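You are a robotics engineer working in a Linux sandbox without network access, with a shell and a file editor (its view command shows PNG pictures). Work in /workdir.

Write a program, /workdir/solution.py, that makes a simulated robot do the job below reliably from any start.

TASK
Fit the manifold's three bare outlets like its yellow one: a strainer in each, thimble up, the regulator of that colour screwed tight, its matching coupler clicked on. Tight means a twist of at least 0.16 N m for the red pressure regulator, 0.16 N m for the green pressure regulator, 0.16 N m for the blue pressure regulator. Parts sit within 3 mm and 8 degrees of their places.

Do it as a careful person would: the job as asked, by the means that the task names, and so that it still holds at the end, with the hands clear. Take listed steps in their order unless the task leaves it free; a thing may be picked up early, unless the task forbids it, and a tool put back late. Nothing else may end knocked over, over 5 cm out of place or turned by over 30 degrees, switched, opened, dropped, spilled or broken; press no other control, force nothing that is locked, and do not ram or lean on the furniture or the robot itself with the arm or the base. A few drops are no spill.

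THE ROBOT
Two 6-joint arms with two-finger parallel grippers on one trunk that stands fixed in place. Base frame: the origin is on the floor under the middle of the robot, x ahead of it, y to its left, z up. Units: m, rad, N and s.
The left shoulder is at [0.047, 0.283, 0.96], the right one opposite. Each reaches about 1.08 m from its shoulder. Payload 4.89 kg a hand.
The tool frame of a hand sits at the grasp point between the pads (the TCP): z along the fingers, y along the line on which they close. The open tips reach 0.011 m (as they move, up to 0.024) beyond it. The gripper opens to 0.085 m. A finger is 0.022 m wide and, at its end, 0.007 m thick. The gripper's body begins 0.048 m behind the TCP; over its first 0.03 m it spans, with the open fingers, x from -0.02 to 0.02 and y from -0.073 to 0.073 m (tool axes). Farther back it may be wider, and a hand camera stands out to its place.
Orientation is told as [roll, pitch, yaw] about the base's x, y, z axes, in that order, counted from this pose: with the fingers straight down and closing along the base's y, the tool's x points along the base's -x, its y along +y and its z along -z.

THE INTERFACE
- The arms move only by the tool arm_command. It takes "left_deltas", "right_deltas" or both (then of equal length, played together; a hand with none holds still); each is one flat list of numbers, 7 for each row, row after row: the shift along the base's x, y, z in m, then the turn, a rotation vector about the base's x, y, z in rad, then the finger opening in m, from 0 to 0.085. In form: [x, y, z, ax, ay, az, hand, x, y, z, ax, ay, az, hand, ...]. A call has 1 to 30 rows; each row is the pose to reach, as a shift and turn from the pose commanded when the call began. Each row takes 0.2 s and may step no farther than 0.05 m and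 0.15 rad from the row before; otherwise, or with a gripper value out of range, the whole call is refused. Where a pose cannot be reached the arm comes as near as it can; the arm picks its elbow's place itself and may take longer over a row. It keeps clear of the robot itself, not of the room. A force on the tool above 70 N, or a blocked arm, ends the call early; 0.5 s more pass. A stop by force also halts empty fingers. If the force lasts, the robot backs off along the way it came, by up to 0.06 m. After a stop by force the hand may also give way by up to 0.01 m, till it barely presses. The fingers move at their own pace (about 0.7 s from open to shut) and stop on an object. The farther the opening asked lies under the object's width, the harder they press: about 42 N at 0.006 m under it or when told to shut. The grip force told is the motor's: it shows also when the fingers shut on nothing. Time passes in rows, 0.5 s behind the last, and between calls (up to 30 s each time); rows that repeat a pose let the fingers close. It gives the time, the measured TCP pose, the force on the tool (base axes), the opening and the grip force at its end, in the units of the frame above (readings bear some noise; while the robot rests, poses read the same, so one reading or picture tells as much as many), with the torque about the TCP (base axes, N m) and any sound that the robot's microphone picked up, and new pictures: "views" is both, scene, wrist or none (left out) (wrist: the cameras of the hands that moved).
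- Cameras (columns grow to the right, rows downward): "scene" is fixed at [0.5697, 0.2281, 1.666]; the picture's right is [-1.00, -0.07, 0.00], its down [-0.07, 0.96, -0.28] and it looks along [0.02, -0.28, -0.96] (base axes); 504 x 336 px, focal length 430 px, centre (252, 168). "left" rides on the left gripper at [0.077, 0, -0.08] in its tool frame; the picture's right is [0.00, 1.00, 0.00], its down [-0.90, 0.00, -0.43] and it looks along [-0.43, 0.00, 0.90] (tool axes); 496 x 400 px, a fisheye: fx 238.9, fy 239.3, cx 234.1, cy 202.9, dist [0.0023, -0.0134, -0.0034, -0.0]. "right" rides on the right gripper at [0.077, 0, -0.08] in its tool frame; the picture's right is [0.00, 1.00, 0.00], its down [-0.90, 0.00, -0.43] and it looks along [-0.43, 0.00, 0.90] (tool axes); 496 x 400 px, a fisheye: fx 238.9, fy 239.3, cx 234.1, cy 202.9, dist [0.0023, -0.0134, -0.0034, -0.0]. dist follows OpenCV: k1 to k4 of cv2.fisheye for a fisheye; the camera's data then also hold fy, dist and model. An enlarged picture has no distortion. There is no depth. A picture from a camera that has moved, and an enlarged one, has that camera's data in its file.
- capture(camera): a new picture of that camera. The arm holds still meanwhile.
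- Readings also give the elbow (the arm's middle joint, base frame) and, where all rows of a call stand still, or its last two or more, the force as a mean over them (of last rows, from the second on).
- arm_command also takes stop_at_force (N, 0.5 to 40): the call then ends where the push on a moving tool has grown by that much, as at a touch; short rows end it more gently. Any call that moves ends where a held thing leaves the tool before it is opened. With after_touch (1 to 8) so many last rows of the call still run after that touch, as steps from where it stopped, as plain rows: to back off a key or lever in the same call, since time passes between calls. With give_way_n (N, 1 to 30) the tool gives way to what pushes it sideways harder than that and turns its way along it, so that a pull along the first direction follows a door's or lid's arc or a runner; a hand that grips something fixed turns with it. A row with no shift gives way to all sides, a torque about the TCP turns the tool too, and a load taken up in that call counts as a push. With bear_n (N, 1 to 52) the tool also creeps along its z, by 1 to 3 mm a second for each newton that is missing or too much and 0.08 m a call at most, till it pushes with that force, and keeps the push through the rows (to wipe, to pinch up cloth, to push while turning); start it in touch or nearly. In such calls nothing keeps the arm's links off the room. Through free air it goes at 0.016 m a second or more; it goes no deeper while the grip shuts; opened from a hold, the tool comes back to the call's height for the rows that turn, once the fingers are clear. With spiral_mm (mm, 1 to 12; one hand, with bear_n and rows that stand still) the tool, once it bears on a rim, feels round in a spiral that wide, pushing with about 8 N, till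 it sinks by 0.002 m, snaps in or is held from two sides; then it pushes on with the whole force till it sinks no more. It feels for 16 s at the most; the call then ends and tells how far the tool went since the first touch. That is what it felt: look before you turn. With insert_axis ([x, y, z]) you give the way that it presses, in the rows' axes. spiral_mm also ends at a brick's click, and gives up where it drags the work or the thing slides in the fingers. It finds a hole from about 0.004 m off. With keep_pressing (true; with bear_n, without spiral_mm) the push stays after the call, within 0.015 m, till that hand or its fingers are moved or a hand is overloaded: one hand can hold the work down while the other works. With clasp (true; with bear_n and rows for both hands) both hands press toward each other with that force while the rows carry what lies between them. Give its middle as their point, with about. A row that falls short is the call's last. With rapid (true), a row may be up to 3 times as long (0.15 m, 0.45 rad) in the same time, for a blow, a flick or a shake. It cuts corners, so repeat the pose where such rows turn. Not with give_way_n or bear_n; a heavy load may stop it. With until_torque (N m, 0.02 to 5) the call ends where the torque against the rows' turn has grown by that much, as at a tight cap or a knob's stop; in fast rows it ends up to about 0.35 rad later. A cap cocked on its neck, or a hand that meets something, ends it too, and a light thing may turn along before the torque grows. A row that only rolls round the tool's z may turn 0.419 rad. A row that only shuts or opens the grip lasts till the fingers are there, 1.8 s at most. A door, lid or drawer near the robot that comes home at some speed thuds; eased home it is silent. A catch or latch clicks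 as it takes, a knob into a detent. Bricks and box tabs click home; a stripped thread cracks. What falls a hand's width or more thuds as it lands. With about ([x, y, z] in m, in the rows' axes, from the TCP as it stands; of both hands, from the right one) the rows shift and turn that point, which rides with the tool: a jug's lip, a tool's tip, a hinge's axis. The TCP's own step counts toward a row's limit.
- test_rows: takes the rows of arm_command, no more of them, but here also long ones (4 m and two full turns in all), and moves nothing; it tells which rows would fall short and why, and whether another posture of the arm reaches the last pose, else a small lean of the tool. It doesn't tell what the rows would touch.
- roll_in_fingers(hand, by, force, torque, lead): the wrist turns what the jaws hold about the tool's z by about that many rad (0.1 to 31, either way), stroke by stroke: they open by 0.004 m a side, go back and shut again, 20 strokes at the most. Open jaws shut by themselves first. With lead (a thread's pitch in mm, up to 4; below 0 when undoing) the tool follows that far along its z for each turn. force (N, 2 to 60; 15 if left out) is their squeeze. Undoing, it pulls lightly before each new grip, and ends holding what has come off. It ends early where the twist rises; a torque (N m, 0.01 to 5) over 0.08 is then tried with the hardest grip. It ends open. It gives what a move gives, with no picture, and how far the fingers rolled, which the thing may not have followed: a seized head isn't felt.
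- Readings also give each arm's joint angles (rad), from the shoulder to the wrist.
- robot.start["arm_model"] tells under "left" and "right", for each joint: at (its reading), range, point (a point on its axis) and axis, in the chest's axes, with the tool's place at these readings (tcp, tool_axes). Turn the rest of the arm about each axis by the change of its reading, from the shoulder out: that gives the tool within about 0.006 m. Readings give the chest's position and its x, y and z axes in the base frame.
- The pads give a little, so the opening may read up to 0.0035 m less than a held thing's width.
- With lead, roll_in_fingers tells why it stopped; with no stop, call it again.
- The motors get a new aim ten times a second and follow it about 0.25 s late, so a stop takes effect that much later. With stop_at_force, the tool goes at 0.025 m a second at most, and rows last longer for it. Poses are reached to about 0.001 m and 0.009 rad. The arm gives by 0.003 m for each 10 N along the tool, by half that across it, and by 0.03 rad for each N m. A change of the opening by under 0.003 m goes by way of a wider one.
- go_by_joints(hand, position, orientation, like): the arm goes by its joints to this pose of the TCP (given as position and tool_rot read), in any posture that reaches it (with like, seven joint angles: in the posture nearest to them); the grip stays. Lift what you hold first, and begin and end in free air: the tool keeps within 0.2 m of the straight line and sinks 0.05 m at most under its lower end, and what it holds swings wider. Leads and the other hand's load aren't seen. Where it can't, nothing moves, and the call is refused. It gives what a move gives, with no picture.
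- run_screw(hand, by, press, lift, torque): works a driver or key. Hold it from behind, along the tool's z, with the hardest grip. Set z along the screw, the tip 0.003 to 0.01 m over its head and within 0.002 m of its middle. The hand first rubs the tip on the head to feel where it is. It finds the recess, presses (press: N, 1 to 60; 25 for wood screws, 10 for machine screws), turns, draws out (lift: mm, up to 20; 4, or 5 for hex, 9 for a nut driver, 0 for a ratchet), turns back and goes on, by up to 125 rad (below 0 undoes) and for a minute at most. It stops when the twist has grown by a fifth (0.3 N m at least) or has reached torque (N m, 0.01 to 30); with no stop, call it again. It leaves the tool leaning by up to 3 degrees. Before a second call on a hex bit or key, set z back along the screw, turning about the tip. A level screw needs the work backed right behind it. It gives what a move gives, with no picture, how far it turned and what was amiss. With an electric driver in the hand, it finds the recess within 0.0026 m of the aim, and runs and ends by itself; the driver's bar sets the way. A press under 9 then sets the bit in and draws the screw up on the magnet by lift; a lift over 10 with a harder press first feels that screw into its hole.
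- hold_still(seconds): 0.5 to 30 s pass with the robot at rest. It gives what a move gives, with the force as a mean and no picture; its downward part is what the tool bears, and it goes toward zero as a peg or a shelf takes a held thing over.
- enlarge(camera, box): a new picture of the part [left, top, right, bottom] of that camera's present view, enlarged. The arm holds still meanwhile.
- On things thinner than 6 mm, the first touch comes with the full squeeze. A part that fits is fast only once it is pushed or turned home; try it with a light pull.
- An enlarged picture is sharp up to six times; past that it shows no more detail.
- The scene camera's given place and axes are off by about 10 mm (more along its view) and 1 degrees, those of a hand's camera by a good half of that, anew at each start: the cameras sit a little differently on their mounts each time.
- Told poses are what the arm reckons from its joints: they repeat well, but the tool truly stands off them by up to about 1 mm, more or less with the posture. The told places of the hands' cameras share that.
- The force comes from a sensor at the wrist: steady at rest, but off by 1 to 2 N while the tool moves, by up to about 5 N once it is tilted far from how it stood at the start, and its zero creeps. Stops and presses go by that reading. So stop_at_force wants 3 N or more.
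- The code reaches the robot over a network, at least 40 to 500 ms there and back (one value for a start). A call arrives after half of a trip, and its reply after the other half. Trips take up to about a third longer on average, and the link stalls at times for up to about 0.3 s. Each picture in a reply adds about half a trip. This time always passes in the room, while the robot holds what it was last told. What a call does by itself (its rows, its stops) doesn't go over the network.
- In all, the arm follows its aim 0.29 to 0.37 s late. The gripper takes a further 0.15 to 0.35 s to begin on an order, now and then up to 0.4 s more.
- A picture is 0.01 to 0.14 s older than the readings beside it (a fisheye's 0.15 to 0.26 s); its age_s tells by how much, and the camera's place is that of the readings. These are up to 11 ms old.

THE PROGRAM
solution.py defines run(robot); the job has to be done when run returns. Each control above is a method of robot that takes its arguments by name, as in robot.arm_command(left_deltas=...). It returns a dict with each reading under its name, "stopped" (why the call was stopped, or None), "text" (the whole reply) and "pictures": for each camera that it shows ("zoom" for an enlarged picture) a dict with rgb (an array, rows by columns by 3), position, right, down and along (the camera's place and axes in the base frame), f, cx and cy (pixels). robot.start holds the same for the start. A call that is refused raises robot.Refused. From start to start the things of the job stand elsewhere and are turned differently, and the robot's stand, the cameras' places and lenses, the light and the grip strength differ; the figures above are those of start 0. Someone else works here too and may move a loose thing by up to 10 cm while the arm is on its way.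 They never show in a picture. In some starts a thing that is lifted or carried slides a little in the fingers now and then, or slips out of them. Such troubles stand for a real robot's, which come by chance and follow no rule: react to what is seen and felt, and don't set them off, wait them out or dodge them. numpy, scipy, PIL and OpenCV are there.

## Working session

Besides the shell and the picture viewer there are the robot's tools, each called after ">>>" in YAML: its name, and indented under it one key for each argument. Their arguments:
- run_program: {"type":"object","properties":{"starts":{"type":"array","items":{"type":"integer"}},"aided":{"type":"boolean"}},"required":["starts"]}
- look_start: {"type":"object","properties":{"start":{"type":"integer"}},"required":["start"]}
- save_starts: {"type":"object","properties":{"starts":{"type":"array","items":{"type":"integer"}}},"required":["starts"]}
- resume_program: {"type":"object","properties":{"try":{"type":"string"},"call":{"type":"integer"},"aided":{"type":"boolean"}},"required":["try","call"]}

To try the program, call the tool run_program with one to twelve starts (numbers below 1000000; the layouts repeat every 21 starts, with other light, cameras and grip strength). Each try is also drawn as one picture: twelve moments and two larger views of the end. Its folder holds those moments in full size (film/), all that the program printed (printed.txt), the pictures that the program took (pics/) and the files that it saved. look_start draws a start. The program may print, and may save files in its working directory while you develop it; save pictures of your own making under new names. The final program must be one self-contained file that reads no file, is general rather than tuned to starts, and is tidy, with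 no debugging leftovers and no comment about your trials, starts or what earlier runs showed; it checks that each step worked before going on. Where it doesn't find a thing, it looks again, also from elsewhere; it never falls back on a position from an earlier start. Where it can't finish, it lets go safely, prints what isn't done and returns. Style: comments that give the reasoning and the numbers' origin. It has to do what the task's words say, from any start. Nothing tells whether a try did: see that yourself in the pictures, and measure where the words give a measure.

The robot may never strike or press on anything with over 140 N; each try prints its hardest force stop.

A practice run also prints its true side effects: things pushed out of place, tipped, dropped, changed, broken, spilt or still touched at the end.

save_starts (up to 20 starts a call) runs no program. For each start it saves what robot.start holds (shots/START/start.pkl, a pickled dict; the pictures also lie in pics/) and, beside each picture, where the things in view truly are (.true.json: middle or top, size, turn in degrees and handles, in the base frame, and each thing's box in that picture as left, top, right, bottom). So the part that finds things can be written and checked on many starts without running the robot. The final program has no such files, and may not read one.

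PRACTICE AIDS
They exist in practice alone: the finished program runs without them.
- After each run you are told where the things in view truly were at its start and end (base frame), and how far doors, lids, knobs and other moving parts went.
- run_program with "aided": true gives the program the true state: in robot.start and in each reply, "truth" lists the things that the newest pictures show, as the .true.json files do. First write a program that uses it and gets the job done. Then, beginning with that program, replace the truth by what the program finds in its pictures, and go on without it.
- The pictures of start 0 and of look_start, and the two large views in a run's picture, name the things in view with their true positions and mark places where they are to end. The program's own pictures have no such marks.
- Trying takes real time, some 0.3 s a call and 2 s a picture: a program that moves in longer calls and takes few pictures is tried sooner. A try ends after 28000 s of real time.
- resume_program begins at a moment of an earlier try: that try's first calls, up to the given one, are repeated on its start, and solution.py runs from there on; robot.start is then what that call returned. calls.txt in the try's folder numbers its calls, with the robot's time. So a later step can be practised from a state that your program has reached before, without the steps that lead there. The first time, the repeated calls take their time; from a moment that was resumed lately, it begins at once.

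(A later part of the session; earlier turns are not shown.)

```bash
cd /workdir; sed -n 341,660p dev/p4_job.py; cat dev/p5_run.py; cat dev/debug.py dev/exp_drop.py dev/ed.py dev/lg.sh
```

```text
        # The pads give, so the opening reads up to 1.5 mm less than the width that they hold.
        if abs(hand.read("width") + 0.6 * MM - grip.width) > 2 * MM:
            raise Trouble("the fingers did not close on the part")
        hand.hold(part)
        hand.grip = grip

    def check_load(self, hand):
        """Measures how the part sits in the fingers, for it may have slid along or swung between the pads."""
        part, half = hand.load(), hand.held.shape.height / 2
        view = hand.zoom(part.at(half), part.shape.radius + 0.7 * half + 8 * MM)
        best = replace(part, score=GOOD_MATCH)
        for swing, slide in itertools.product((0.0, 0.15, -0.15, 0.3, -0.3), np.array([0, -3, -6, -9, 3]) * MM):
            axis = turn(swing * hand.axes()[:, 1]) @ part.axis
            guess = replace(part, foot=part.at(half + slide) - half * axis, axis=axis)
            best = max(best, match(view, guess, 8 * MM, rise=1.5 * MM, lean=0.05), key=lambda seen: seen.score)
            if best.score > SURE_MATCH:
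                break
        hand.hold(best)

    def insert(self, hand, colour, yaw):
        """Sets the held part on an outlet; tells whether it went in."""
        bench, shape = self.bench, hand.held.shape
        way, stack = WAYS[shape], bench.stack(colour)
        rim = stack[0].foot.copy()

        def pose(height):
            return hand.pose_for(rim + height * UP, yaw, hand.upright_tilt())

        def depth():
            return hand.load().foot[2] - rim[2]

        # From 30 mm over its entry the part leaves the seat in view.
        self.travel(hand, pose(way.entry + 30 * MM))
        self.check_load(hand)
        under = stack[-1] if shape is COUPLER else stack[0]
        seen = self.close_look(hand, under, 3 * MM, stack[:stack.index(under)], rise=0.5 * MM)
        if seen.score > GOOD_MATCH:
            rim[:2] = seen.foot[:2]
        hand.go(pose(way.entry + 6 * MM))
        hand.settle(pose(way.entry + 6 * MM))
        # A chamfer's knock can end the move early, so it goes on for as long as it gets deeper.
        for _ in range(4):
            before = depth()
            hand.feel(hand.pose().shifted((way.rest - 5 * MM - before) * UP), 6)
            if depth() < way.rest + 1.5 * MM or depth() > before - MM:
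                break
        if depth() > way.inside:
            hand.send([np.zeros(6)] * 3, bear_n=8, spiral_mm=4, insert_axis=[0, 0, -1])
        if depth() > way.inside:
            return False
        bench.fitted[colour].append(replace(hand.load(), axis=UP))
        hand.let_go()
        return True

    def put_down(self, hand):
        """Sets the held part on clear bench: on its foot if the wrist can lean that far, else as it hangs."""
        upright = hand.upright_tilt()
        stands = replace(hand.held, axis=Pose(UP, 0.0, upright).axes() @ hand.held.axis).rights_itself()
        for tilt in (upright, hand.grip.tilt) if stands else (hand.grip.tilt,):
            if place := self.free_spot(hand, tilt):
                break
        else:
            raise Trouble("there is no room to put the part down")
        spot, yaw = place
        self.travel(hand, hand.pose_for(spot + 20 * MM * UP, yaw, tilt))
        self.check_load(hand)
        hand.feel(hand.pose_for(spot - 6 * MM * UP, yaw, tilt), 4)
        hand.let_go()
        # It rocks or rolls when it is let go.
        self.look_over(spot, [hand])

    # Making a part fast

    def plan_strokes(self, colour):
        """The hand and grip that turn a regulator best, and the first and last yaw of their stroke."""
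        regulator, room = self.bench.seat(REGULATOR, colour), Room(self.bench, self.bench.stack(colour))
        options = []
        for tilt, hand in itertools.product(REACHING_TILTS, self.calibrated):
            grip = replace(UPRIGHT_GRIPS[REGULATOR][0], tilt=tilt)
            yaws, costs = self.yaw_costs(hand, room, regulator, grip)
            for free, stroke in itertools.groupby(zip(yaws, costs), key=lambda entry: entry[1] < 5):
                stroke = [yaw for yaw, _ in stroke][::-1]
                if free and len(stroke) > 4:
                    # The seconds that all strokes take: 6 for each new grip, and a tilt is worth avoiding.
                    seconds = 6 * THREAD_TURN / (stroke[0] - stroke[-1]) + 100 * tilt + 15 * (hand is not self.working)
                    options.append((seconds, hand, grip, stroke[0], stroke[-1]))
        if not options:
            raise Trouble("there is no room to turn the regulator")
        return min(options, key=lambda option: option[0])[1:]

    def screw(self, colour):
        """Runs a regulator down with a light grip, which slips before it can strip, and then tightens it."""
        stack, way = self.bench.stack(colour), WAYS[REGULATOR]
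        hand, grip, first, last = self.plan_strokes(colour)
        regulator, home = stack[-1], stack[0].foot[2] + way.home
        pitch = (way.rest - way.home) / THREAD_TURN
        self.use(hand)
        hand.opening = grip.opening()
        self.travel(hand, grip.pose(regulator, (first + last) / 2).shifted(60 * MM * UP))
        seen = self.close_look(hand, regulator, 4 * MM, stack, rise=0.5 * MM)
        if seen.score > GOOD_MATCH:
            regulator.foot[:2] = seen.foot[:2]
        hand.reach_down(grip.pose(regulator, (first + last) / 2))

        def swing(end, push=None, **options):
            """Turns round the regulator: open and centred on it, or holding it and pushing it down."""
            start = hand.pose().yaw
            # Upright, only the last joint turns, so it may go fast without leaving the axis.
            count = int(abs(end - start) / (ROW_TURN if grip.tilt else 3 * ROW_TURN)) + 1
            path = [grip.pose(regulator, yaw) for yaw in np.linspace(start, end, count + 1)]
            if push is None:
                return hand.follow(path[1:], rapid=not grip.tilt)
            pushed = [pose.shifted(-push / STIFFNESS * UP) for pose in path]
            return hand.follow(pushed[1:], path[0], rapid=not grip.tilt, **options)

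        def twist():
            # The torque about the regulator's axis, which a tilted hand's TCP is beside.
            lever = hand.position() - regulator.foot
            return (hand.read("wrist_torque") + np.cross(lever, hand.force()))[2]

        def tighten():
            """Turns on in small steps with the full grip; tells the twist that was reached."""
            if hand.pose().yaw < last + 0.5:
                swing(last + 0.5)
            slack, reached = twist(), 0.0
            hand.set_fingers(0.0)
            # Over the last 0.45 rad the seal's drag grows to 0.29 N m.  Then the nut bottoms,
            # and a step adds 0.3 N m at the most.
            for step in range(20):
                swing(hand.pose().yaw - 0.025, push=0.0)
                reached = max(reached, twist() - slack)
                if reached > 0.35 or (step > 3 and reached < 0.07):
                    break
            hand.set_fingers(grip.opening())
            return reached

        turned = 0.0
        for _ in range(int(1.6 * THREAD_TURN / (first - last)) + 3):
            swing(first)
            hand.set_fingers(grip.width - 3 * MM)
            # Pushing with 4 N lets the thread catch and covers a stroke's travel of 1.4 mm.
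            met = swing(last, push=4.0, until_torque=0.1)
            stroke = first - hand.pose().yaw
            turned += stroke
            regulator.foot[2] = max(regulator.foot[2] - pitch * stroke, home)
            hand.set_fingers(grip.opening())
            # Two readings go into the twist, each with an error of up to 0.03 N m.
            if (met or turned > 1.2 * THREAD_TURN) and tighten() > TIGHT + 0.06:
                regulator.foot[2] = home
                return
        raise Trouble("the regulator does not get tight")

    def click(self, colour):
        """Pushes a coupler home with the shut fingertips, for it would slide through a weak grip."""
        stack, seat = self.bench.stack(colour), self.bench.seat(COUPLER, colour)
        coupler = stack[-1]
        plan = self.plan(coupler, coupler, stack, [Grip(0.0, COUPLER.height, 5 * tilt, tilt) for tilt in REACHING_TILTS])
        if plan.hand is None:
            raise Trouble("it is out of reach")
        hand, above = plan.hand, plan.grip.pose(coupler, plan.place_yaw).shifted(6 * MM * UP)
        self.use(hand)
        self.travel(hand, above)
        hand.set_fingers(0.0)
        hand.snapped = False
        # It snaps at about 16 N; the second push is for a stiff one.
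        for force in (24, 36):
            if not hand.snapped:
                hand.feel(plan.grip.pose(seat, plan.place_yaw).shifted(-(force + 6) / STIFFNESS * UP), force)
        hand.opening = UPRIGHT_GRIPS[COUPLER][0].opening()
        hand.go(above)
        if not hand.snapped:
            raise Trouble("it did not click")

    # Checking

    def find_on_outlet(self, shape, colour, heights):
        """The part that stands on an outlet at one of these heights, or None; looks from three sides."""
        bench, hand = self.bench, self.working
        stack, seat = bench.stack(colour), bench.seat(shape, colour)
        for aside in (None, 1.0, -1.0):
            if aside is not None or apart(hand.position(), seat.foot) > 15 * MM:
                pose = hand.vantage(seat.foot, bench.height + CLEAR_HEIGHT, bench.facing + (aside or 0.0))
            else:
                # A hand that has just let go only has to draw its tips off the part.
                pose = hand.pose().at_height(seat.at(shape.height + TIPS + 20 * MM)[2])
            self.travel(hand, pose)
            guesses = [replace(seat, foot=stack[0].foot + height * UP) for height in heights]
            seen = [self.close_look(hand, guess, 5 * MM, stack, lean=0.05) for guess in guesses]
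            if seen := [part for part in seen if part.score > GOOD_MATCH]:
                # The camera looks from 25 degrees aside, so taken at a wrong height a part seems off the axis.
                return min(seen, key=lambda part: apart(part.foot, seat.foot))
        return None

    def sits_true(self, part, colour, height):
        """Whether a part is in its place, a little more closely than the 3 mm and 8 degrees asked."""
        foot = self.bench.outlets[colour].foot + height * UP
        return np.linalg.norm(part.foot - foot) < 2.5 * MM and part.axis[2] > np.cos(np.radians(7))

    def review(self, shape, colour):
        """Finds out what became of a part that was to go on an outlet; one that sits badly counts as loose."""
        bench, rest = self.bench, WAYS[shape].rest
        seen = self.find_on_outlet(shape, colour, [rest])
        bench.fitted[colour] = [part for part in bench.fitted[colour] if part.shape is not shape]
        if seen is None:
            raise Trouble("it is not on its outlet")
        if not self.sits_true(seen, colour, rest):
            bench.loose.append(seen)
            raise Trouble("it does not sit true")
        bench.fitted[colour].append(replace(seen, axis=UP))

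    # The whole job

    def next_move(self, shape, colours, failures):
        """Of the parts that are still to go on these outlets, the easiest, with its outlet and plan."""
        bench = self.bench
        parts = sorted((part for part in bench.loose if part.shape is shape), key=lambda part: part.foot @ bench.along)
        if shape is STRAINER:
            # Strainers are all alike, so they go to the outlets in the order in which they stand.
            pairs = zip(parts, sorted(colours, key=lambda colour: bench.outlets[colour].foot @ bench.along))
        else:
            pairs = [(part, part.colour) for part in parts if part.colour in colours]
        moves = [(part, colour, self.plan(part, bench.seat(shape, colour), bench.stack(colour))
                  if part.upright() else Plan(np.inf)) for part, colour in pairs]
        return min(moves, key=lambda move: min(move[2].cost, 50) + 5 * failures[move[1]], default=None)

    def relay(self, part):
        """Stands a part where it is easy to get at, for no one grip takes it to its outlet."""
        plan = self.plan(part, part)
        if plan.hand is None:
            raise Trouble("there is no room to grip it")
        self.pick(part, plan)
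        self.put_down(plan.hand)

    def fit(self, part, colour, plan):
        """Takes a part to its outlet and checks it there."""
        hand = plan.hand
        try:
            self.pick(part, plan)
            # The part may have slid after it was measured, so it gets a second chance.
            if not any(self.insert(hand, colour, plan.place_yaw) for _ in range(2)):
                raise Trouble("it did not go in")
        except Trouble:
            self.last_seen[part.kind()] = hand.position()
            # A part that has left the fingers over its outlet may have come down on it.
            if hand.held is not None or apart(hand.position(), self.bench.outlets[colour].foot) > 20 * MM:
                raise
            self.recover()
        self.review(part.shape, colour)
        self.steps_done[colour] += 1

    def recover(self):
        """Gets the working hand empty and open after a step went wrong."""
        hand = self.working
        for _ in range(3):
            try:
                if hand.held is not None:
                    self.put_down(hand)
                elif hand.opening < hand.read("width") + MM:
                    hand.set_fingers(min(float(hand.read("width")) + 10 * MM, 0.085))
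                return
            except Trouble as trouble:
                print(f"Putting a part down: {trouble}.")

    def stage(self, shape):
        """Puts one kind of part on every outlet that is ready for it."""
        failures, step = dict.fromkeys(COLOURS, 0), STEPS.index(shape.name)
        while colours := [colour for colour in COLOURS if self.steps_done[colour] == step and failures[colour] < TRIES]:
            colour = min(colours, key=failures.get)
            try:
                move = self.next_move(shape, colours, failures)
                if move is None:
                    if not self.search(self.bench.seat(shape, colour).kind()):
                        failures[colour] += TRIES / 2
                    continue
                part, colour, plan = move
                if plan.hand is None:
                    failures[colour] += 1
                    self.relay(part)
                    continue
                self.fit(part, colour, plan)
                if shape is not STRAINER:
                    self.make_fast(shape, colour)
            except Trouble as trouble:
                print(f"The {shape.name} for the {colour} outlet: {trouble}.")
                failures[colour] += 1
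                self.recover()

    def make_fast(self, shape, colour):
        """Screws a regulator down or clicks a coupler on, and checks that it is home."""
        way, fasten = WAYS[shape], self.screw if shape is REGULATOR else self.click
        for _ in range(3):
            try:
                fasten(colour)
                seen = self.find_on_outlet(shape, colour, [way.home, way.rest])
                if seen is None or not self.sits_true(seen, colour, way.home):
                    raise Trouble("it is not home")
                self.bench.fitted[colour][-1] = replace(seen, axis=UP)
                self.steps_done[colour] += 1
                return
            except Trouble as trouble:
                print(f"Making the {colour} {shape.name} fast: {trouble}.")
                self.recover()

    def finish(self):
        """Leaves both hands empty and clear, and says what is not done."""
        if self.working is not None:
            self.recover()
            try:
                self.park(self.working)
            except Trouble as trouble:
                print(f"Drawing back: {trouble}.")
        for colour, count in self.steps_done.items():
            if count < len(STEPS):
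                print(f"Not done on the {colour} outlet: {', '.join(STEPS[count:])}.")


def run(robot):
    job = Job(robot)
    try:
        job.locate()
        job.survey()
        for shape in (STRAINER, REGULATOR, COUPLER):
            job.stage(shape)
    except Trouble as trouble:
        print(f"Cannot go on: {trouble}.")
    finally:
        job.finish()


# ======================================================= practice-only logging
import pickle, time as _time
np.set_printoptions(suppress=True, precision=4, linewidth=200)
_N = {"pic": 0, "robot": None, "t": 0.0, "calls": 0}
_SHEET = []
LIMIT = 1700


import builtins
_LOG = []


def _out(*a, **k):
    if not _LOG: _LOG.append(open("log.txt", "w"))
    builtins.print(*a, **k, file=_LOG[0], flush=True)


def print(*a):
    builtins.print("[%d]" % _N["t"], *a); log("PRINT", *a)


def log(*a):
    _out("[%6.1f #%d]" % (_N["t"], _N["calls"]), *a)


def _fmt(b):
    return "%s %s %s ax%s s%.2f" % (b.colour, b.shape.name, np.round(b.foot * 1000, 1), np.round(b.axis, 2) if b.axis[2] < 0.9999 else "", b.score)


def _plan(x):
    return x.hand and "%s cost %.1f h%.0f tilt %.2f aside %.0f yaws %.2f %.2f" % (x.hand.side, x.cost, x.grip.height * 1000, x.grip.tilt, x.grip.aside * 1000, x.pick_yaw, x.place_yaw)


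class _Spy:
    def __init__(s, robot):
        s.r = robot; s.start = robot.start; s.Refused = robot.Refused; s.truth = None

    def __getattr__(s, name):
        def call(**kw):
            if _N["t"] > LIMIT: raise SystemExit("debug time limit")
            o = getattr(s.r, name)(**kw)
            _N["calls"] += 1; _N["t"] = o.get("time_s", _N["t"])
            for p in o.get("pictures", {}).values():
                p["n"] = _N["calls"]
            if o.get("truth"): s.truth = o["truth"]
            if name == "arm_command" and not kw.get("stop_at_force") and not kw.get("until_torque"): _N["T"] = o[("left" if "left_deltas" in kw else "right") + "_wrist_torque"][2]
            extra = [l for l in o["text"].split("\n") if l.startswith("heard")]
            opts = {k: v for k, v in kw.items() if not k.endswith("deltas")}
            if name == "arm_command" and opts.keys() == {"rapid"} and len(kw.get("left_deltas", kw.get("right_deltas"))) == 21:
                _out("%.2f" % _N["T"], end=" ")
            elif name == "arm_command" and (o["stopped"] or extra or opts.keys() - {"rapid", "until_torque"} or _N.get("verbose")):
                h = "left" if "left_deltas" in kw else "right"
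                log("   ", opts, "->", o["stopped"], extra, o[h + "_position"], "F", o.get(h + "_mean force", o[h + "_force"]), "T", o[h + "_wrist_torque"], "w", o[h + "_width"],
                    [l for l in o["text"].split("\n") if not l.startswith(("left", "right", "chest", "time_s", "heard", "stopped"))])
            return o
        return call


def _tile(view, bodies, text, size=248):
    im = np.clip(view.rgb, 0, 255).astype(np.uint8)[:, :, ::-1].copy()
    im[view.clear == 0] = im[view.clear == 0] * 0.6 + np.array([60, 0, 60])
    for b in bodies:
        f = b.frame(); pts, _ = b.shape.contour((view.eye - b.foot) @ f)
        for u in view.project(b.foot + pts @ f.T):
            if abs(u).max() < 3000: cv2.circle(im, tuple(int(x) for x in u), 1, (0, 255, 255), -1)
    cv2.imwrite("v%04d_%d.jpg" % (view.picture.get("n", 0), _N["pic"]), cv2.putText(im, text, (3, 40), 0, 0.7, (255, 255, 255), 2)); _N["pic"] += 1


_match, _match_colour = match, match_colour
_LAST = {}


def match_colour(view, body, span):
    r = _match_colour(view, body, span); _LAST["c"] = r.score
    return r


def match(view, body, span, **doubts):
    r = _match(view, body, span, **doubts)
    _LAST.setdefault("all", []).append((view, r, _LAST["c"], body))
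    return r


def _wrap(cls, name, after=None, before=None):
    f = getattr(cls, name)

    def g(self, *a, **k):
        if before: before(self, *a, **k)
        try:
            r = f(self, *a, **k)
        except Trouble as e:
            log("TROUBLE in", name, e); raise
        if after: after(self, r, *a, **k)
        return r
    setattr(cls, name, g)


def _flush(tag):
    views = {}
    for v, r, c, b in _LAST.pop("all", []): views.setdefault(v, []).append((r, c, b))
    for v, L in views.items():
        if tag == "cal": L = L[-3:]
        else: L = sorted(L, key=lambda x: -x[0].score)[:3]
        log("  ", tag, "pic", v.picture.get("n"), " | ".join("%s c%.2f d%s" % (_fmt(r), c, np.round((r.foot - b.foot) * 1000, 1)) if tag != "cal" else "%s c%.2f s%.2f d%s" % (r.colour, c, r.score, np.round((r.foot - b.foot) * 1000, 1)) for r, c, b in L))
        best = max(L, key=lambda x: x[0].score)
        _tile(v, [x[0] for x in L] if tag == "cal" else [best[0]], "%s %.2f c%.2f" % (tag, best[0].score, best[1]))


def _after_look(self, r, hand):
    log("look", hand.side, "; ".join("%s%s(%.0f,%.0f)" % (p.colour[0], p.shape.name[0], *p.foot[:2] * 1000) for p in self.bench.loose))


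_find = find_manifold
def find_manifold(view, bench):
    r = _find(view, bench); log("manifold %.2f" % r[0], [(o.colour, o.foot) for o in r[1]][::3]); return r


_zoom = Hand.zoom
def _zoom2(self, point, radius):
    v = _zoom(self, point, radius)
    if radius > 0.08: _LAST["wide"] = v
    return v
Hand.zoom = _zoom2


def _look_done(self, r, hand, *a):
    _after_look(self, r, hand); _tile(_LAST["wide"], [], "wide")


_wrap(Job, "calibrate", lambda s, r, h: (_flush("cal"), log("calibrated", h.side, "mount", np.round(h.mount * 1000, 1), "bias", np.round(h.bias * 1000, 1), "middle", s.bench.middle, "gains", h.gains)))
_wrap(Job, "examine", lambda s, r, h, w, c, p: _flush("exam"))
_wrap(Job, "close_look", lambda s, r, *a, **k: _flush("close"))
_wrap(Job, "look", _look_done)
for _name in ("pick", "insert", "screw", "review", "relay", "click", "put_down", "recover", "check_load", "stand_up", "search"):
    if hasattr(Job, _name):
        _wrap(Job, _name, lambda s, r, *a, _name=_name, **k: _flush(_name), lambda s, *a, _name=_name, **k: log("==", _name, [_fmt(x) if isinstance(x, Body) else getattr(x, "side", None) or (_plan(x) if isinstance(x, Plan) else getattr(x, "name", x)) for x in a]))

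_wrap(Job, "pick", lambda s, r, p, x: log("   held", x.hand.held.foot * 1000, x.hand.held.axis, "w", x.hand.read("width"), x.hand.read("finger_force")))
_wrap(Job, "check_load", lambda s, r, h, *a: log("   held", h.held.foot * 1000, h.held.axis, "w", h.read("width")))
_wrap(Hand, "let_go", None, lambda s: log("   let go at", _fmt(s.load()), "F", s.force()))
_wrap(Hand, "settle", lambda s, r, g: log("   settled", s.row_to(g) * 1000))
_wrap(Job, "fit", None, lambda s, p, c, x: log("=== FIT", _fmt(p), "->", c, _plan(x)))
_wrap(Job, "free_spot", lambda s, r, h, t: log("   free spot tilt %.2f" % t, r))
_wrap(Job, "plan_strokes", lambda s, r, c: log("   strokes", r[0].side, r[1].tilt, round(r[2], 2), round(r[3], 2)))
_run, _init = run, Job.__init__
def _job_init(self, robot):
    _init(self, robot); _N["job"] = self
Job.__init__ = _job_init


def run(robot):
    t = _time.time()
    try:
        _run(_Spy(robot))
    except Exception:
        import traceback; tb = traceback.format_exc(); log(tb); print("CRASH", tb[-400:])
    finally:
        _flush("end")
        b = _N["job"].bench
        if b is not None:
            pickle.dump(dict(columns=b.columns(), dark=b.seen_dark, through=b.seen_through, middle=b.middle, along=b.along,
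                             loose=[(p.colour, p.shape.name, p.foot, p.axis) for p in b.loose],
                             hands={h.side: (h.mount, h.bias, h.gains) for h in _N["job"].hands}), open("state.pkl", "wb"))
        print("end, real seconds", round(_time.time() - t), "cpu", round(_time.process_time()))


# ---- practice-only: drop parts on purpose
LIMIT = 3000
_D = {"armed": False, "rng": None, "dropped": 0, "seen": []}
_ins = Job.insert
def _ins2(self, hand, colour, yaw):
    if _D["rng"] is None: _D["rng"] = np.random.default_rng(int(abs(self.robot.start["left_position"][0]) * 1e5) + SEED)
    key = (hand.held.shape.name, colour)
    if key not in _D["seen"]:
        _D["seen"].append(key); _D["armed"] = _D["rng"].random() < PROB
    return _ins(self, hand, colour, yaw)
Job.insert = _ins2
_send = Hand.send
def _send2(self, rows, **options):
    if _D["armed"] and self.held is not None and len(rows) > 6:
        _D["armed"] = False
        k = int(_D["rng"].integers(1, len(rows) - 4))
        rows = rows[:k + 4]
        deltas = [float(v) for n, row in enumerate(rows) for v in (*row, self.grip.width + 0.006 if n >= k else 0.0)]
        self.reply = self.robot.arm_command(**{f"{self.side}_deltas": deltas})
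        print("DROP", self.held.colour, self.held.shape.name, np.round(self.position(), 3))
        return _send(self, [np.zeros(6)] * 5)
    return _send(self, rows, **options)
Hand.send = _send2
_wrap(Job, "relay", None, lambda s, p: print("relay", _fmt(p)))
SEED, PROB = 0, 0.55
def sub(p, old, new):
    s=open(p).read()
    assert s.count(old)==1, (p, s.count(old), old[:70])
    open(p,'w').write(s.replace(old,new))
def between(p, a, b, new):
    s=open(p).read()
    assert s.count(a)==1, (p, s.count(a), a[:70])
    i=s.index(a); j=s.index(b,i+1) if b else len(s)
    open(p,'w').write(s[:i]+new+s[j:])
P1,P2,P3,P4,P5,D=['/workdir/dev/'+n for n in ('p1_see.py','p2_hand.py','p3_bench.py','p4_job.py','p5_run.py','debug.py')]
#!/bin/bash
# brief log
sed -e 's/: the force on the tool changed by as much as was asked; the commanded pose now lies on the row.s line, as far along as the tool got//; s/: the torque grew by the amount asked; the commanded pose is now the measured one//; s/np.float64(\(-\?[0-9]*\.[0-9][0-9]\)[0-9]*)/\1/g; s/ (left hand)//; s/ (right hand)//; s/stop_at_force/saf/; s/ \[\]//g' runs/$1/log.txt
```

```bash
cd /workdir; ls runs/024*; ls runs | tail -20; d=$(ls -d runs/024/*8* | head -1); echo $d; cat dev/off.py
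```

```text
runs/024_start16:
calls.txt
film
film.png
log.txt
pics
printed.txt
solution.py
state.pkl
v0006_0.jpg
v0008_1.jpg
v0010_2.jpg
v0012_3.jpg
v0014_4.jpg
v0016_5.jpg
v0019_10.jpg
v0020_6.jpg
v0021_7.jpg
v0022_8.jpg
v0023_9.jpg
v0024_13.jpg
v0025_11.jpg
v0026_12.jpg
v0029_16.jpg
v0030_14.jpg
v0031_15.jpg
v0032_18.jpg
v0033_17.jpg
v0037_19.jpg
v0039_20.jpg
v0041_21.jpg
v0043_22.jpg
v0045_23.jpg
v0047_24.jpg
v0050_27.jpg
v0051_25.jpg
v0052_26.jpg
v0053_28.jpg
v0056_29.jpg
v0057_30.jpg
v0060_31.jpg
v0061_32.jpg
v0069_33.jpg
v0070_34.jpg
v0075_35.jpg
v0076_36.jpg
v0081_37.jpg
v0083_38.jpg
v0084_39.jpg
v0089_40.jpg
v0090_41.jpg
v0095_42.jpg
v0098_44.jpg
v0099_43.jpg
v0100_45.jpg
v0102_46.jpg
v0103_47.jpg
v0108_48.jpg
v0113_50.jpg
v0114_49.jpg
v0115_51.jpg
v0117_52.jpg
v0118_53.jpg
v0123_54.jpg
v0128_56.jpg
v0129_55.jpg
v0130_57.jpg
v0132_58.jpg
v0133_59.jpg
v0143_60.jpg
v0144_61.jpg
v0147_62.jpg
v0148_63.jpg
v0152_64.jpg
v0153_65.jpg
v0157_67.jpg
v0158_66.jpg
v0159_68.jpg
v0163_69.jpg
v0164_71.jpg
v0165_70.jpg
v0168_72.jpg
v0169_75.jpg
v0170_73.jpg
v0171_74.jpg
v0175_76.jpg
v0176_78.jpg
v0177_77.jpg
v0181_79.jpg
v0182_82.jpg
v0183_80.jpg
v0184_81.jpg
v0188_83.jpg
v0189_84.jpg
v0193_85.jpg
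v0194_89.jpg
v0195_86.jpg
v0196_87.jpg
v0197_88.jpg
v0200_91.jpg
v0201_90.jpg
v0202_93.jpg
v0203_92.jpg
v0207_96.jpg
v0208_94.jpg
v0209_95.jpg
v0210_97.jpg
v0214_98.jpg
v0215_99.jpg
v0219_101.jpg
v0220_100.jpg
v0221_102.jpg
v0225_103.jpg
v0226_104.jpg
v0229_105.jpg
v0230_108.jpg
v0231_106.jpg
v0232_107.jpg
v0236_109.jpg
v0237_110.jpg
v0240_111.jpg
v0241_112.jpg
v0245_113.jpg
v0246_114.jpg
v0250_116.jpg
v0251_115.jpg
v0252_117.jpg
v0256_118.jpg
v0257_120.jpg
v0258_119.jpg
v0261_121.jpg
v0262_124.jpg
v0263_122.jpg
v0264_123.jpg
v0268_125.jpg
v0269_127.jpg
v0270_126.jpg
v0274_128.jpg
v0275_131.jpg
v0276_129.jpg
v0277_130.jpg
v0281_132.jpg
v0282_133.jpg
v0286_134.jpg
v0287_138.jpg
v0288_135.jpg
v0289_136.jpg
v0290_137.jpg
v0293_140.jpg
v0294_139.jpg
v0295_142.jpg
v0296_141.jpg
v0300_145.jpg
v0301_143.jpg
v0302_144.jpg
v0303_146.jpg
v0307_147.jpg
v0308_148.jpg
v0312_151.jpg
v0313_149.jpg
v0314_150.jpg
v0315_152.jpg
v0319_153.jpg
v0320_154.jpg
v0323_155.jpg
v0324_158.jpg
v0325_156.jpg
v0326_157.jpg
v0328_159.jpg
v0329_160.jpg
v0337_161.jpg
v0339_162.jpg
v0341_163.jpg
v0344_165.jpg
v0345_164.jpg
v0348_166.jpg
v0349_167.jpg
v0357_168.jpg
v0359_169.jpg
v0361_170.jpg
v0365_173.jpg
v0366_171.jpg
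v0367_172.jpg
v0368_175.jpg
v0369_174.jpg
v0371_176.jpg
v0372_177.jpg
v0377_178.jpg
v0378_179.jpg
v0384_180.jpg
v0386_181.jpg
v0428_182.jpg
v0429_183.jpg
v0432_184.jpg
v0433_185.jpg
v0439_186.jpg
v0444_188.jpg
v0445_187.jpg
v0446_189.jpg
v0448_190.jpg
v0449_191.jpg
v0454_192.jpg
v0455_193.jpg
v0461_194.jpg
v0463_195.jpg
v0502_196.jpg
v0503_197.jpg
v0505_198.jpg
v0506_199.jpg
v0511_200.jpg
v0512_201.jpg
v0521_202.jpg
v0527_203.jpg
v0528_204.jpg
v0530_205.jpg
v0531_206.jpg
v0540_207.jpg
v0541_210.jpg
v0542_208.jpg
v0543_209.jpg

runs/024_start17:
calls.txt
film
film.png
log.txt
pics
printed.txt
solution.py
state.pkl
v0006_0.jpg
v0008_1.jpg
v0010_2.jpg
v0012_3.jpg
v0014_4.jpg
v0016_5.jpg
v0019_10.jpg
v0020_6.jpg
v0021_7.jpg
v0022_8.jpg
v0023_9.jpg
v0024_14.jpg
v0025_11.jpg
v0026_12.jpg
v0027_13.jpg
v0030_15.jpg
v0031_16.jpg
v0035_17.jpg
v0037_18.jpg
v0039_19.jpg
v0041_20.jpg
v0043_21.jpg
v0045_22.jpg
v0048_25.jpg
v0049_23.jpg
v0050_24.jpg
v0051_28.jpg
v0052_26.jpg
v0053_27.jpg
v0056_29.jpg
v0057_30.jpg
v0059_31.jpg
v0060_32.jpg
v0068_33.jpg
v0069_34.jpg
v0074_35.jpg
v0075_36.jpg
v0081_37.jpg
v0083_38.jpg
v0084_39.jpg
v0089_40.jpg
v0090_41.jpg
v0095_42.jpg
v0098_44.jpg
v0099_43.jpg
v0100_45.jpg
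v0102_46.jpg
v0103_47.jpg
v0108_48.jpg
v0109_49.jpg
v0117_50.jpg
v0120_51.jpg
v0121_52.jpg
v0126_53.jpg
v0127_54.jpg
v0132_55.jpg
v0134_56.jpg
v0173_57.jpg
v0174_58.jpg
v0176_59.jpg
v0177_60.jpg
v0182_61.jpg
v0183_62.jpg
v0191_63.jpg
v0193_64.jpg
v0230_65.jpg
v0231_66.jpg
v0233_67.jpg
v0234_68.jpg
v0244_69.jpg
v0245_70.jpg
v0249_71.jpg
v0250_72.jpg
v0254_73.jpg
v0255_75.jpg
v0256_74.jpg
v0260_76.jpg
v0261_77.jpg
v0265_78.jpg
v0266_81.jpg
v0267_79.jpg
v0268_80.jpg
v0272_83.jpg
v0273_82.jpg
v0274_84.jpg
v0277_85.jpg
v0278_88.jpg
v0279_86.jpg
v0280_87.jpg
v0284_89.jpg
v0285_93.jpg
v0286_90.jpg
v0287_91.jpg
v0288_92.jpg
v0292_94.jpg
v0293_96.jpg
v0294_95.jpg
v0298_97.jpg
v0299_100.jpg
v0300_98.jpg
v0301_99.jpg
v0305_101.jpg
v0306_103.jpg
v0307_102.jpg
v0311_105.jpg
v0312_104.jpg
v0313_106.jpg
v0317_107.jpg
v0318_108.jpg
v0322_111.jpg
v0323_109.jpg
v0324_110.jpg
v0325_112.jpg
v0329_113.jpg
v0330_115.jpg
v0331_114.jpg
v0335_117.jpg
v0336_116.jpg
v0337_118.jpg
v0341_119.jpg
v0342_120.jpg
v0346_121.jpg
v0347_122.jpg
v0351_123.jpg
v0352_125.jpg
v0353_124.jpg
v0357_126.jpg
v0358_127.jpg
v0362_128.jpg
v0363_131.jpg
v0364_129.jpg
v0365_130.jpg
v0369_133.jpg
v0370_132.jpg
v0371_134.jpg
v0374_135.jpg
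v0375_138.jpg
v0376_136.jpg
v0377_137.jpg
v0381_139.jpg
v0382_143.jpg
v0383_140.jpg
v0384_141.jpg
v0385_142.jpg
v0389_144.jpg
v0390_146.jpg
v0391_145.jpg
v0395_147.jpg
v0396_150.jpg
v0397_148.jpg
v0398_149.jpg
v0402_151.jpg
v0403_153.jpg
v0404_152.jpg
v0408_155.jpg
v0409_154.jpg
v0410_156.jpg
v0414_157.jpg
v0415_158.jpg
v0419_161.jpg
v0420_159.jpg
v0421_160.jpg
v0422_162.jpg
v0426_163.jpg
v0427_165.jpg
v0428_164.jpg
v0432_167.jpg
v0433_166.jpg
v0434_168.jpg
v0436_169.jpg
v0437_170.jpg
v0442_171.jpg
v0443_172.jpg
v0448_173.jpg
v0454_174.jpg
v0455_175.jpg
v0457_176.jpg
v0458_177.jpg
v0463_178.jpg
v0464_179.jpg
v0470_180.jpg
v0476_181.jpg
v0477_182.jpg

runs/024_start6:
calls.txt
film
film.png
log.txt
pics
printed.txt
solution.py
state.pkl
v0006_0.jpg
v0008_1.jpg
v0010_2.jpg
v0012_3.jpg
v0014_4.jpg
v0016_5.jpg
v0019_11.jpg
v0020_6.jpg
v0021_7.jpg
v0022_8.jpg
v0023_9.jpg
v0024_10.jpg
v0025_12.jpg
v0028_16.jpg
v0029_13.jpg
v0030_14.jpg
v0031_15.jpg
v0032_17.jpg
v0035_19.jpg
v0036_18.jpg
v0037_20.jpg
v0041_21.jpg
v0043_22.jpg
v0045_23.jpg
v0047_24.jpg
v0049_25.jpg
v0051_26.jpg
v0054_27.jpg
v0055_30.jpg
v0056_28.jpg
v0057_29.jpg
v0060_32.jpg
v0061_31.jpg
v0062_33.jpg
v0070_35.jpg
v0071_34.jpg
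v0072_36.jpg
v0080_37.jpg
v0082_38.jpg
v0084_39.jpg
v0087_43.jpg
v0088_40.jpg
v0089_41.jpg
v0090_42.jpg
v0093_44.jpg
v0094_45.jpg
v0099_46.jpg
v0100_47.jpg
v0108_48.jpg
v0110_50.jpg
v0111_49.jpg
v0112_51.jpg
v0117_52.jpg
v0122_54.jpg
v0123_53.jpg
v0124_55.jpg
v0126_56.jpg
v0127_57.jpg
v0132_58.jpg
v0137_61.jpg
v0138_59.jpg
v0139_60.jpg
v0140_62.jpg
v0142_63.jpg
v0143_64.jpg
v0148_65.jpg
v0149_66.jpg
v0158_67.jpg
v0160_69.jpg
v0161_68.jpg
v0162_70.jpg
v0167_71.jpg
v0172_73.jpg
v0173_72.jpg
v0174_74.jpg
v0176_75.jpg
v0177_76.jpg
v0182_77.jpg
v0187_79.jpg
v0188_78.jpg
v0189_80.jpg
v0191_81.jpg
v0192_82.jpg
v0201_84.jpg
v0202_83.jpg
v0203_85.jpg
v0205_87.jpg
v0206_86.jpg
v0207_88.jpg
v0212_89.jpg
v0217_91.jpg
v0218_90.jpg
v0219_92.jpg
v0221_93.jpg
v0222_94.jpg
v0227_95.jpg
v0232_97.jpg
v0233_96.jpg
v0234_98.jpg
v0236_99.jpg
v0237_100.jpg
v0242_101.jpg
v0243_102.jpg
v0249_103.jpg
v0250_104.jpg
v0258_105.jpg
v0263_107.jpg
v0264_106.jpg
v0265_108.jpg
v0267_109.jpg
v0268_110.jpg
v0273_111.jpg
v0274_112.jpg
v0279_113.jpg
v0280_114.jpg
v0285_115.jpg
v0287_116.jpg
v0288_117.jpg
v0293_118.jpg
v0294_119.jpg
v0300_120.jpg
v0302_121.jpg
v0348_122.jpg
v0349_123.jpg
v0351_125.jpg
v0352_124.jpg
v0353_126.jpg
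v0361_129.jpg
v0362_127.jpg
v0363_128.jpg
v0366_132.jpg
v0367_130.jpg
v0368_131.jpg
v0369_133.jpg
v0374_134.jpg
v0375_135.jpg
v0382_136.jpg
v0384_137.jpg
v0425_138.jpg
v0426_139.jpg
v0429_142.jpg
v0430_140.jpg
v0431_141.jpg
v0432_144.jpg
v0433_143.jpg
v0435_145.jpg
v0436_146.jpg
v0441_147.jpg
v0446_149.jpg
v0447_148.jpg
v0448_150.jpg
v0450_151.jpg
v0451_152.jpg
v0456_153.jpg
v0457_154.jpg
v0463_155.jpg
v0465_156.jpg
v0500_157.jpg
v0501_158.jpg
v0503_159.jpg
v0504_160.jpg
v0512_162.jpg
v0513_161.jpg
v0514_163.jpg
v0519_164.jpg
v0520_165.jpg
v0526_166.jpg
v0532_167.jpg
v0533_168.jpg
v0535_169.jpg
v0536_170.jpg
v0544_171.jpg
v0545_172.jpg
v0551_173.jpg
v0557_175.jpg
v0558_174.jpg
v0559_176.jpg
v0561_177.jpg
v0562_178.jpg
v0567_179.jpg
v0572_181.jpg
v0573_180.jpg
v0574_182.jpg
v0576_183.jpg
v0577_184.jpg
v0582_185.jpg
v0583_186.jpg
v0588_187.jpg
v0594_188.jpg
v0595_189.jpg
v0599_190.jpg
v0600_193.jpg
v0601_191.jpg
v0602_192.jpg
v0604_194.jpg
v0605_195.jpg
v0610_196.jpg
v0615_198.jpg
v0616_197.jpg
v0617_199.jpg
v0620_200.jpg
v0621_201.jpg
v0626_202.jpg
v0627_203.jpg
v0633_204.jpg
v0639_205.jpg
v0640_206.jpg

runs/024_start8:
calls.txt
film
film.png
log.txt
pics
printed.txt
solution.py
state.pkl
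v0006_0.jpg
v0008_1.jpg
v0010_2.jpg
v0012_3.jpg
v0014_4.jpg
v0016_5.jpg
v0019_8.jpg
v0020_6.jpg
v0021_7.jpg
v0022_11.jpg
v0023_9.jpg
v0024_10.jpg
v0027_16.jpg
v0028_12.jpg
v0029_13.jpg
v0030_14.jpg
v0031_15.jpg
v0032_17.jpg
v0036_18.jpg
v0038_19.jpg
v0040_20.jpg
v0042_21.jpg
v0044_22.jpg
v0046_23.jpg
v0049_26.jpg
v0050_24.jpg
v0051_25.jpg
v0052_28.jpg
v0053_27.jpg
v0056_29.jpg
v0057_30.jpg
v0059_31.jpg
v0060_32.jpg
v0068_33.jpg
v0070_34.jpg
v0072_35.jpg
v0075_36.jpg
v0076_37.jpg
v0081_38.jpg
v0082_39.jpg
v0087_40.jpg
v0089_42.jpg
v0090_41.jpg
v0091_43.jpg
v0094_44.jpg
v0095_45.jpg
v0100_46.jpg
v0101_47.jpg
v0109_48.jpg
v0111_49.jpg
v0112_50.jpg
v0118_51.jpg
v0123_53.jpg
v0124_52.jpg
v0125_54.jpg
v0127_55.jpg
v0128_56.jpg
v0133_57.jpg
v0138_59.jpg
v0139_58.jpg
v0140_60.jpg
v0142_61.jpg
v0143_62.jpg
v0148_63.jpg
v0149_64.jpg
v0154_65.jpg
v0156_66.jpg
v0157_67.jpg
v0162_68.jpg
v0163_69.jpg
v0168_70.jpg
v0170_71.jpg
v0207_72.jpg
v0208_73.jpg
v0211_74.jpg
v0212_75.jpg
v0220_76.jpg
v0221_77.jpg
v0229_78.jpg
v0231_79.jpg
v0233_80.jpg
v0237_83.jpg
v0238_81.jpg
v0239_82.jpg
v0240_84.jpg
v0242_85.jpg
v0243_86.jpg
v0249_87.jpg
v0254_89.jpg
v0255_88.jpg
v0256_90.jpg
v0258_91.jpg
v0259_92.jpg
v0264_93.jpg
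v0265_94.jpg
v0273_95.jpg
v0274_96.jpg
v0283_97.jpg
v0288_99.jpg
v0289_98.jpg
v0290_101.jpg
v0291_100.jpg
v0293_102.jpg
v0294_103.jpg
v0299_104.jpg
v0300_105.jpg
v0309_106.jpg
v0311_107.jpg
v0352_108.jpg
v0353_109.jpg
v0356_110.jpg
v0357_111.jpg
v0360_112.jpg
v0361_113.jpg
v0365_114.jpg
v0366_115.jpg
v0370_116.jpg
v0371_118.jpg
v0372_117.jpg
v0376_120.jpg
v0377_119.jpg
v0378_121.jpg
v0382_123.jpg
v0383_122.jpg
v0384_126.jpg
v0385_124.jpg
v0386_125.jpg
v0389_127.jpg
v0390_128.jpg
v0395_129.jpg
v0400_131.jpg
v0401_130.jpg
v0402_133.jpg
v0403_132.jpg
v0405_134.jpg
v0406_135.jpg
v0411_136.jpg
v0412_137.jpg
v0423_138.jpg
v0424_139.jpg
v0430_140.jpg
v0435_142.jpg
v0436_141.jpg
v0437_143.jpg
v0439_144.jpg
v0440_145.jpg
v0445_146.jpg
v0446_147.jpg
v0454_148.jpg
v0455_149.jpg
v0463_150.jpg
v0468_152.jpg
v0469_151.jpg
v0470_153.jpg
v0472_154.jpg
v0473_155.jpg
v0478_156.jpg
v0479_157.jpg
v0489_158.jpg
v0490_159.jpg
v0497_160.jpg
v0502_162.jpg
v0503_161.jpg
v0504_163.jpg
v0506_164.jpg
v0507_165.jpg
v0512_166.jpg
v0513_167.jpg
v0522_168.jpg
v0523_169.jpg
v0529_170.jpg
v0534_172.jpg
v0535_171.jpg
v0536_173.jpg
v0538_174.jpg
v0539_175.jpg
v0544_176.jpg
v0545_177.jpg
v0556_178.jpg
v0557_179.jpg
v0565_180.jpg
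v0570_182.jpg
v0571_181.jpg
v0572_183.jpg
v0574_184.jpg
v0575_185.jpg
v0580_186.jpg
v0581_187.jpg
v0587_188.jpg
v0588_189.jpg
v0597_190.jpg
v0602_192.jpg
v0603_191.jpg
v0604_193.jpg
v0606_194.jpg
v0607_195.jpg
v0612_196.jpg
v0613_197.jpg
v0619_198.jpg
v0620_199.jpg
v0627_200.jpg
v0632_202.jpg
v0633_201.jpg
v0634_203.jpg
v0636_204.jpg
v0637_205.jpg
v0642_206.jpg
v0643_207.jpg
v0652_208.jpg
v0653_209.jpg
v0660_210.jpg
v0665_212.jpg
v0666_211.jpg
v0667_213.jpg
v0669_214.jpg
v0670_215.jpg
v0675_216.jpg
v0676_217.jpg
v0681_218.jpg
v0687_219.jpg
v0688_220.jpg
v0691_221.jpg
v0692_222.jpg
v0700_223.jpg
v0702_224.jpg
v0704_225.jpg
v0708_228.jpg
v0709_226.jpg
v0710_227.jpg
v0711_230.jpg
v0712_229.jpg
v0714_231.jpg
v0715_232.jpg
v0723_234.jpg
v0724_233.jpg
v0725_236.jpg
v0726_235.jpg
v0728_237.jpg
v0729_238.jpg
v0736_240.jpg
v0737_239.jpg
v0738_242.jpg
v0739_241.jpg
v0741_243.jpg
v0742_244.jpg
v0747_245.jpg
v0752_247.jpg
v0753_246.jpg
v0754_248.jpg
v0756_249.jpg
v0757_250.jpg
v0762_251.jpg
v0767_253.jpg
v0768_252.jpg
v0769_254.jpg
v0771_255.jpg
v0772_256.jpg
v0777_257.jpg
v0778_258.jpg
v0783_259.jpg
v0789_260.jpg
v0790_261.jpg
021_start10
021_start12
021_start18
021_start3
021_start4
021_start7
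022_start11
022_start13
022_start3
022_start5
022_start7
022_start9
023_start16
023_start17
023_start6
023_start8
024_start16
024_start17
024_start6
024_start8

"""offline planner checks"""
import pickle, numpy as np, cv2
import core
from core import *
np.set_printoptions(suppress=True,linewidth=200,precision=3)
SH={s.name:s for s in (STRAINER,REGULATOR,COUPLER)}
class FakeRobot:
    start=pickle.load(open('/workdir/shots/0/start.pkl','rb'))
def job_from_state(run):
    st=pickle.load(open(f'/workdir/runs/{run}/state.pkl','rb'))
    j=Job(FakeRobot); j.calibrated=list(j.hands)
    j.bench=b=Bench([Body(OUTLET,c,st['middle']+(n-1.5)*OUTLET_SPACING*st['along'],UP) for n,c in enumerate(("yellow",)+COLOURS)])
    b.seen_dark,b.seen_through=st['dark'],st['through']
    b.loose=[Body(SH[s],c,f,a) for c,s,f,a in st['loose']]
    return j
def draw(j,name,pose=None,opening=None):
    b=j.bench; im=np.full((900,1400,3),255,np.uint8); S=1600
    def px(p): 
        d=np.array([p[0],p[1],0])-b.middle*[1,1,0]
        return (int(700+S*d@np.cross(b.behind,UP)),int(500-S*d@b.behind))
    cols=b.columns()
    for x,y,r,t in cols[np.argsort(cols[:,3])]:
        v=int(230-(t-b.height)*1400); cv2.circle(im,px((x,y)),int(r*S),(v,v,v),-1)
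    if pose is not None:
        for p in pose.place(hand_points(opening)):
            if p[2]<b.height+0.17: cv2.circle(im,px(p),1,(0,0,255),-1)
    cv2.imwrite(name,im)
LAY=pickle.load(open('/workdir/dev/lay.pkl','rb'))
def job_from_layout(l):
    L=LAY[l]; j=Job(FakeRobot)
    j.bench=b=Bench([Body(OUTLET,c,f.copy(),UP) for c,f in zip(("yellow",)+COLOURS,L['outlets'])])
    j.calibrated=[h for h in j.hands if apart(h.base,b.middle)<1.05]
    b.seen_dark[:]=(np.abs((b.cells-b.middle)@b.along)<0.2)&((b.cells-b.middle)@b.behind>0.11)
    return jls: cannot access 'runs/024/*8*': No such file or directory
```

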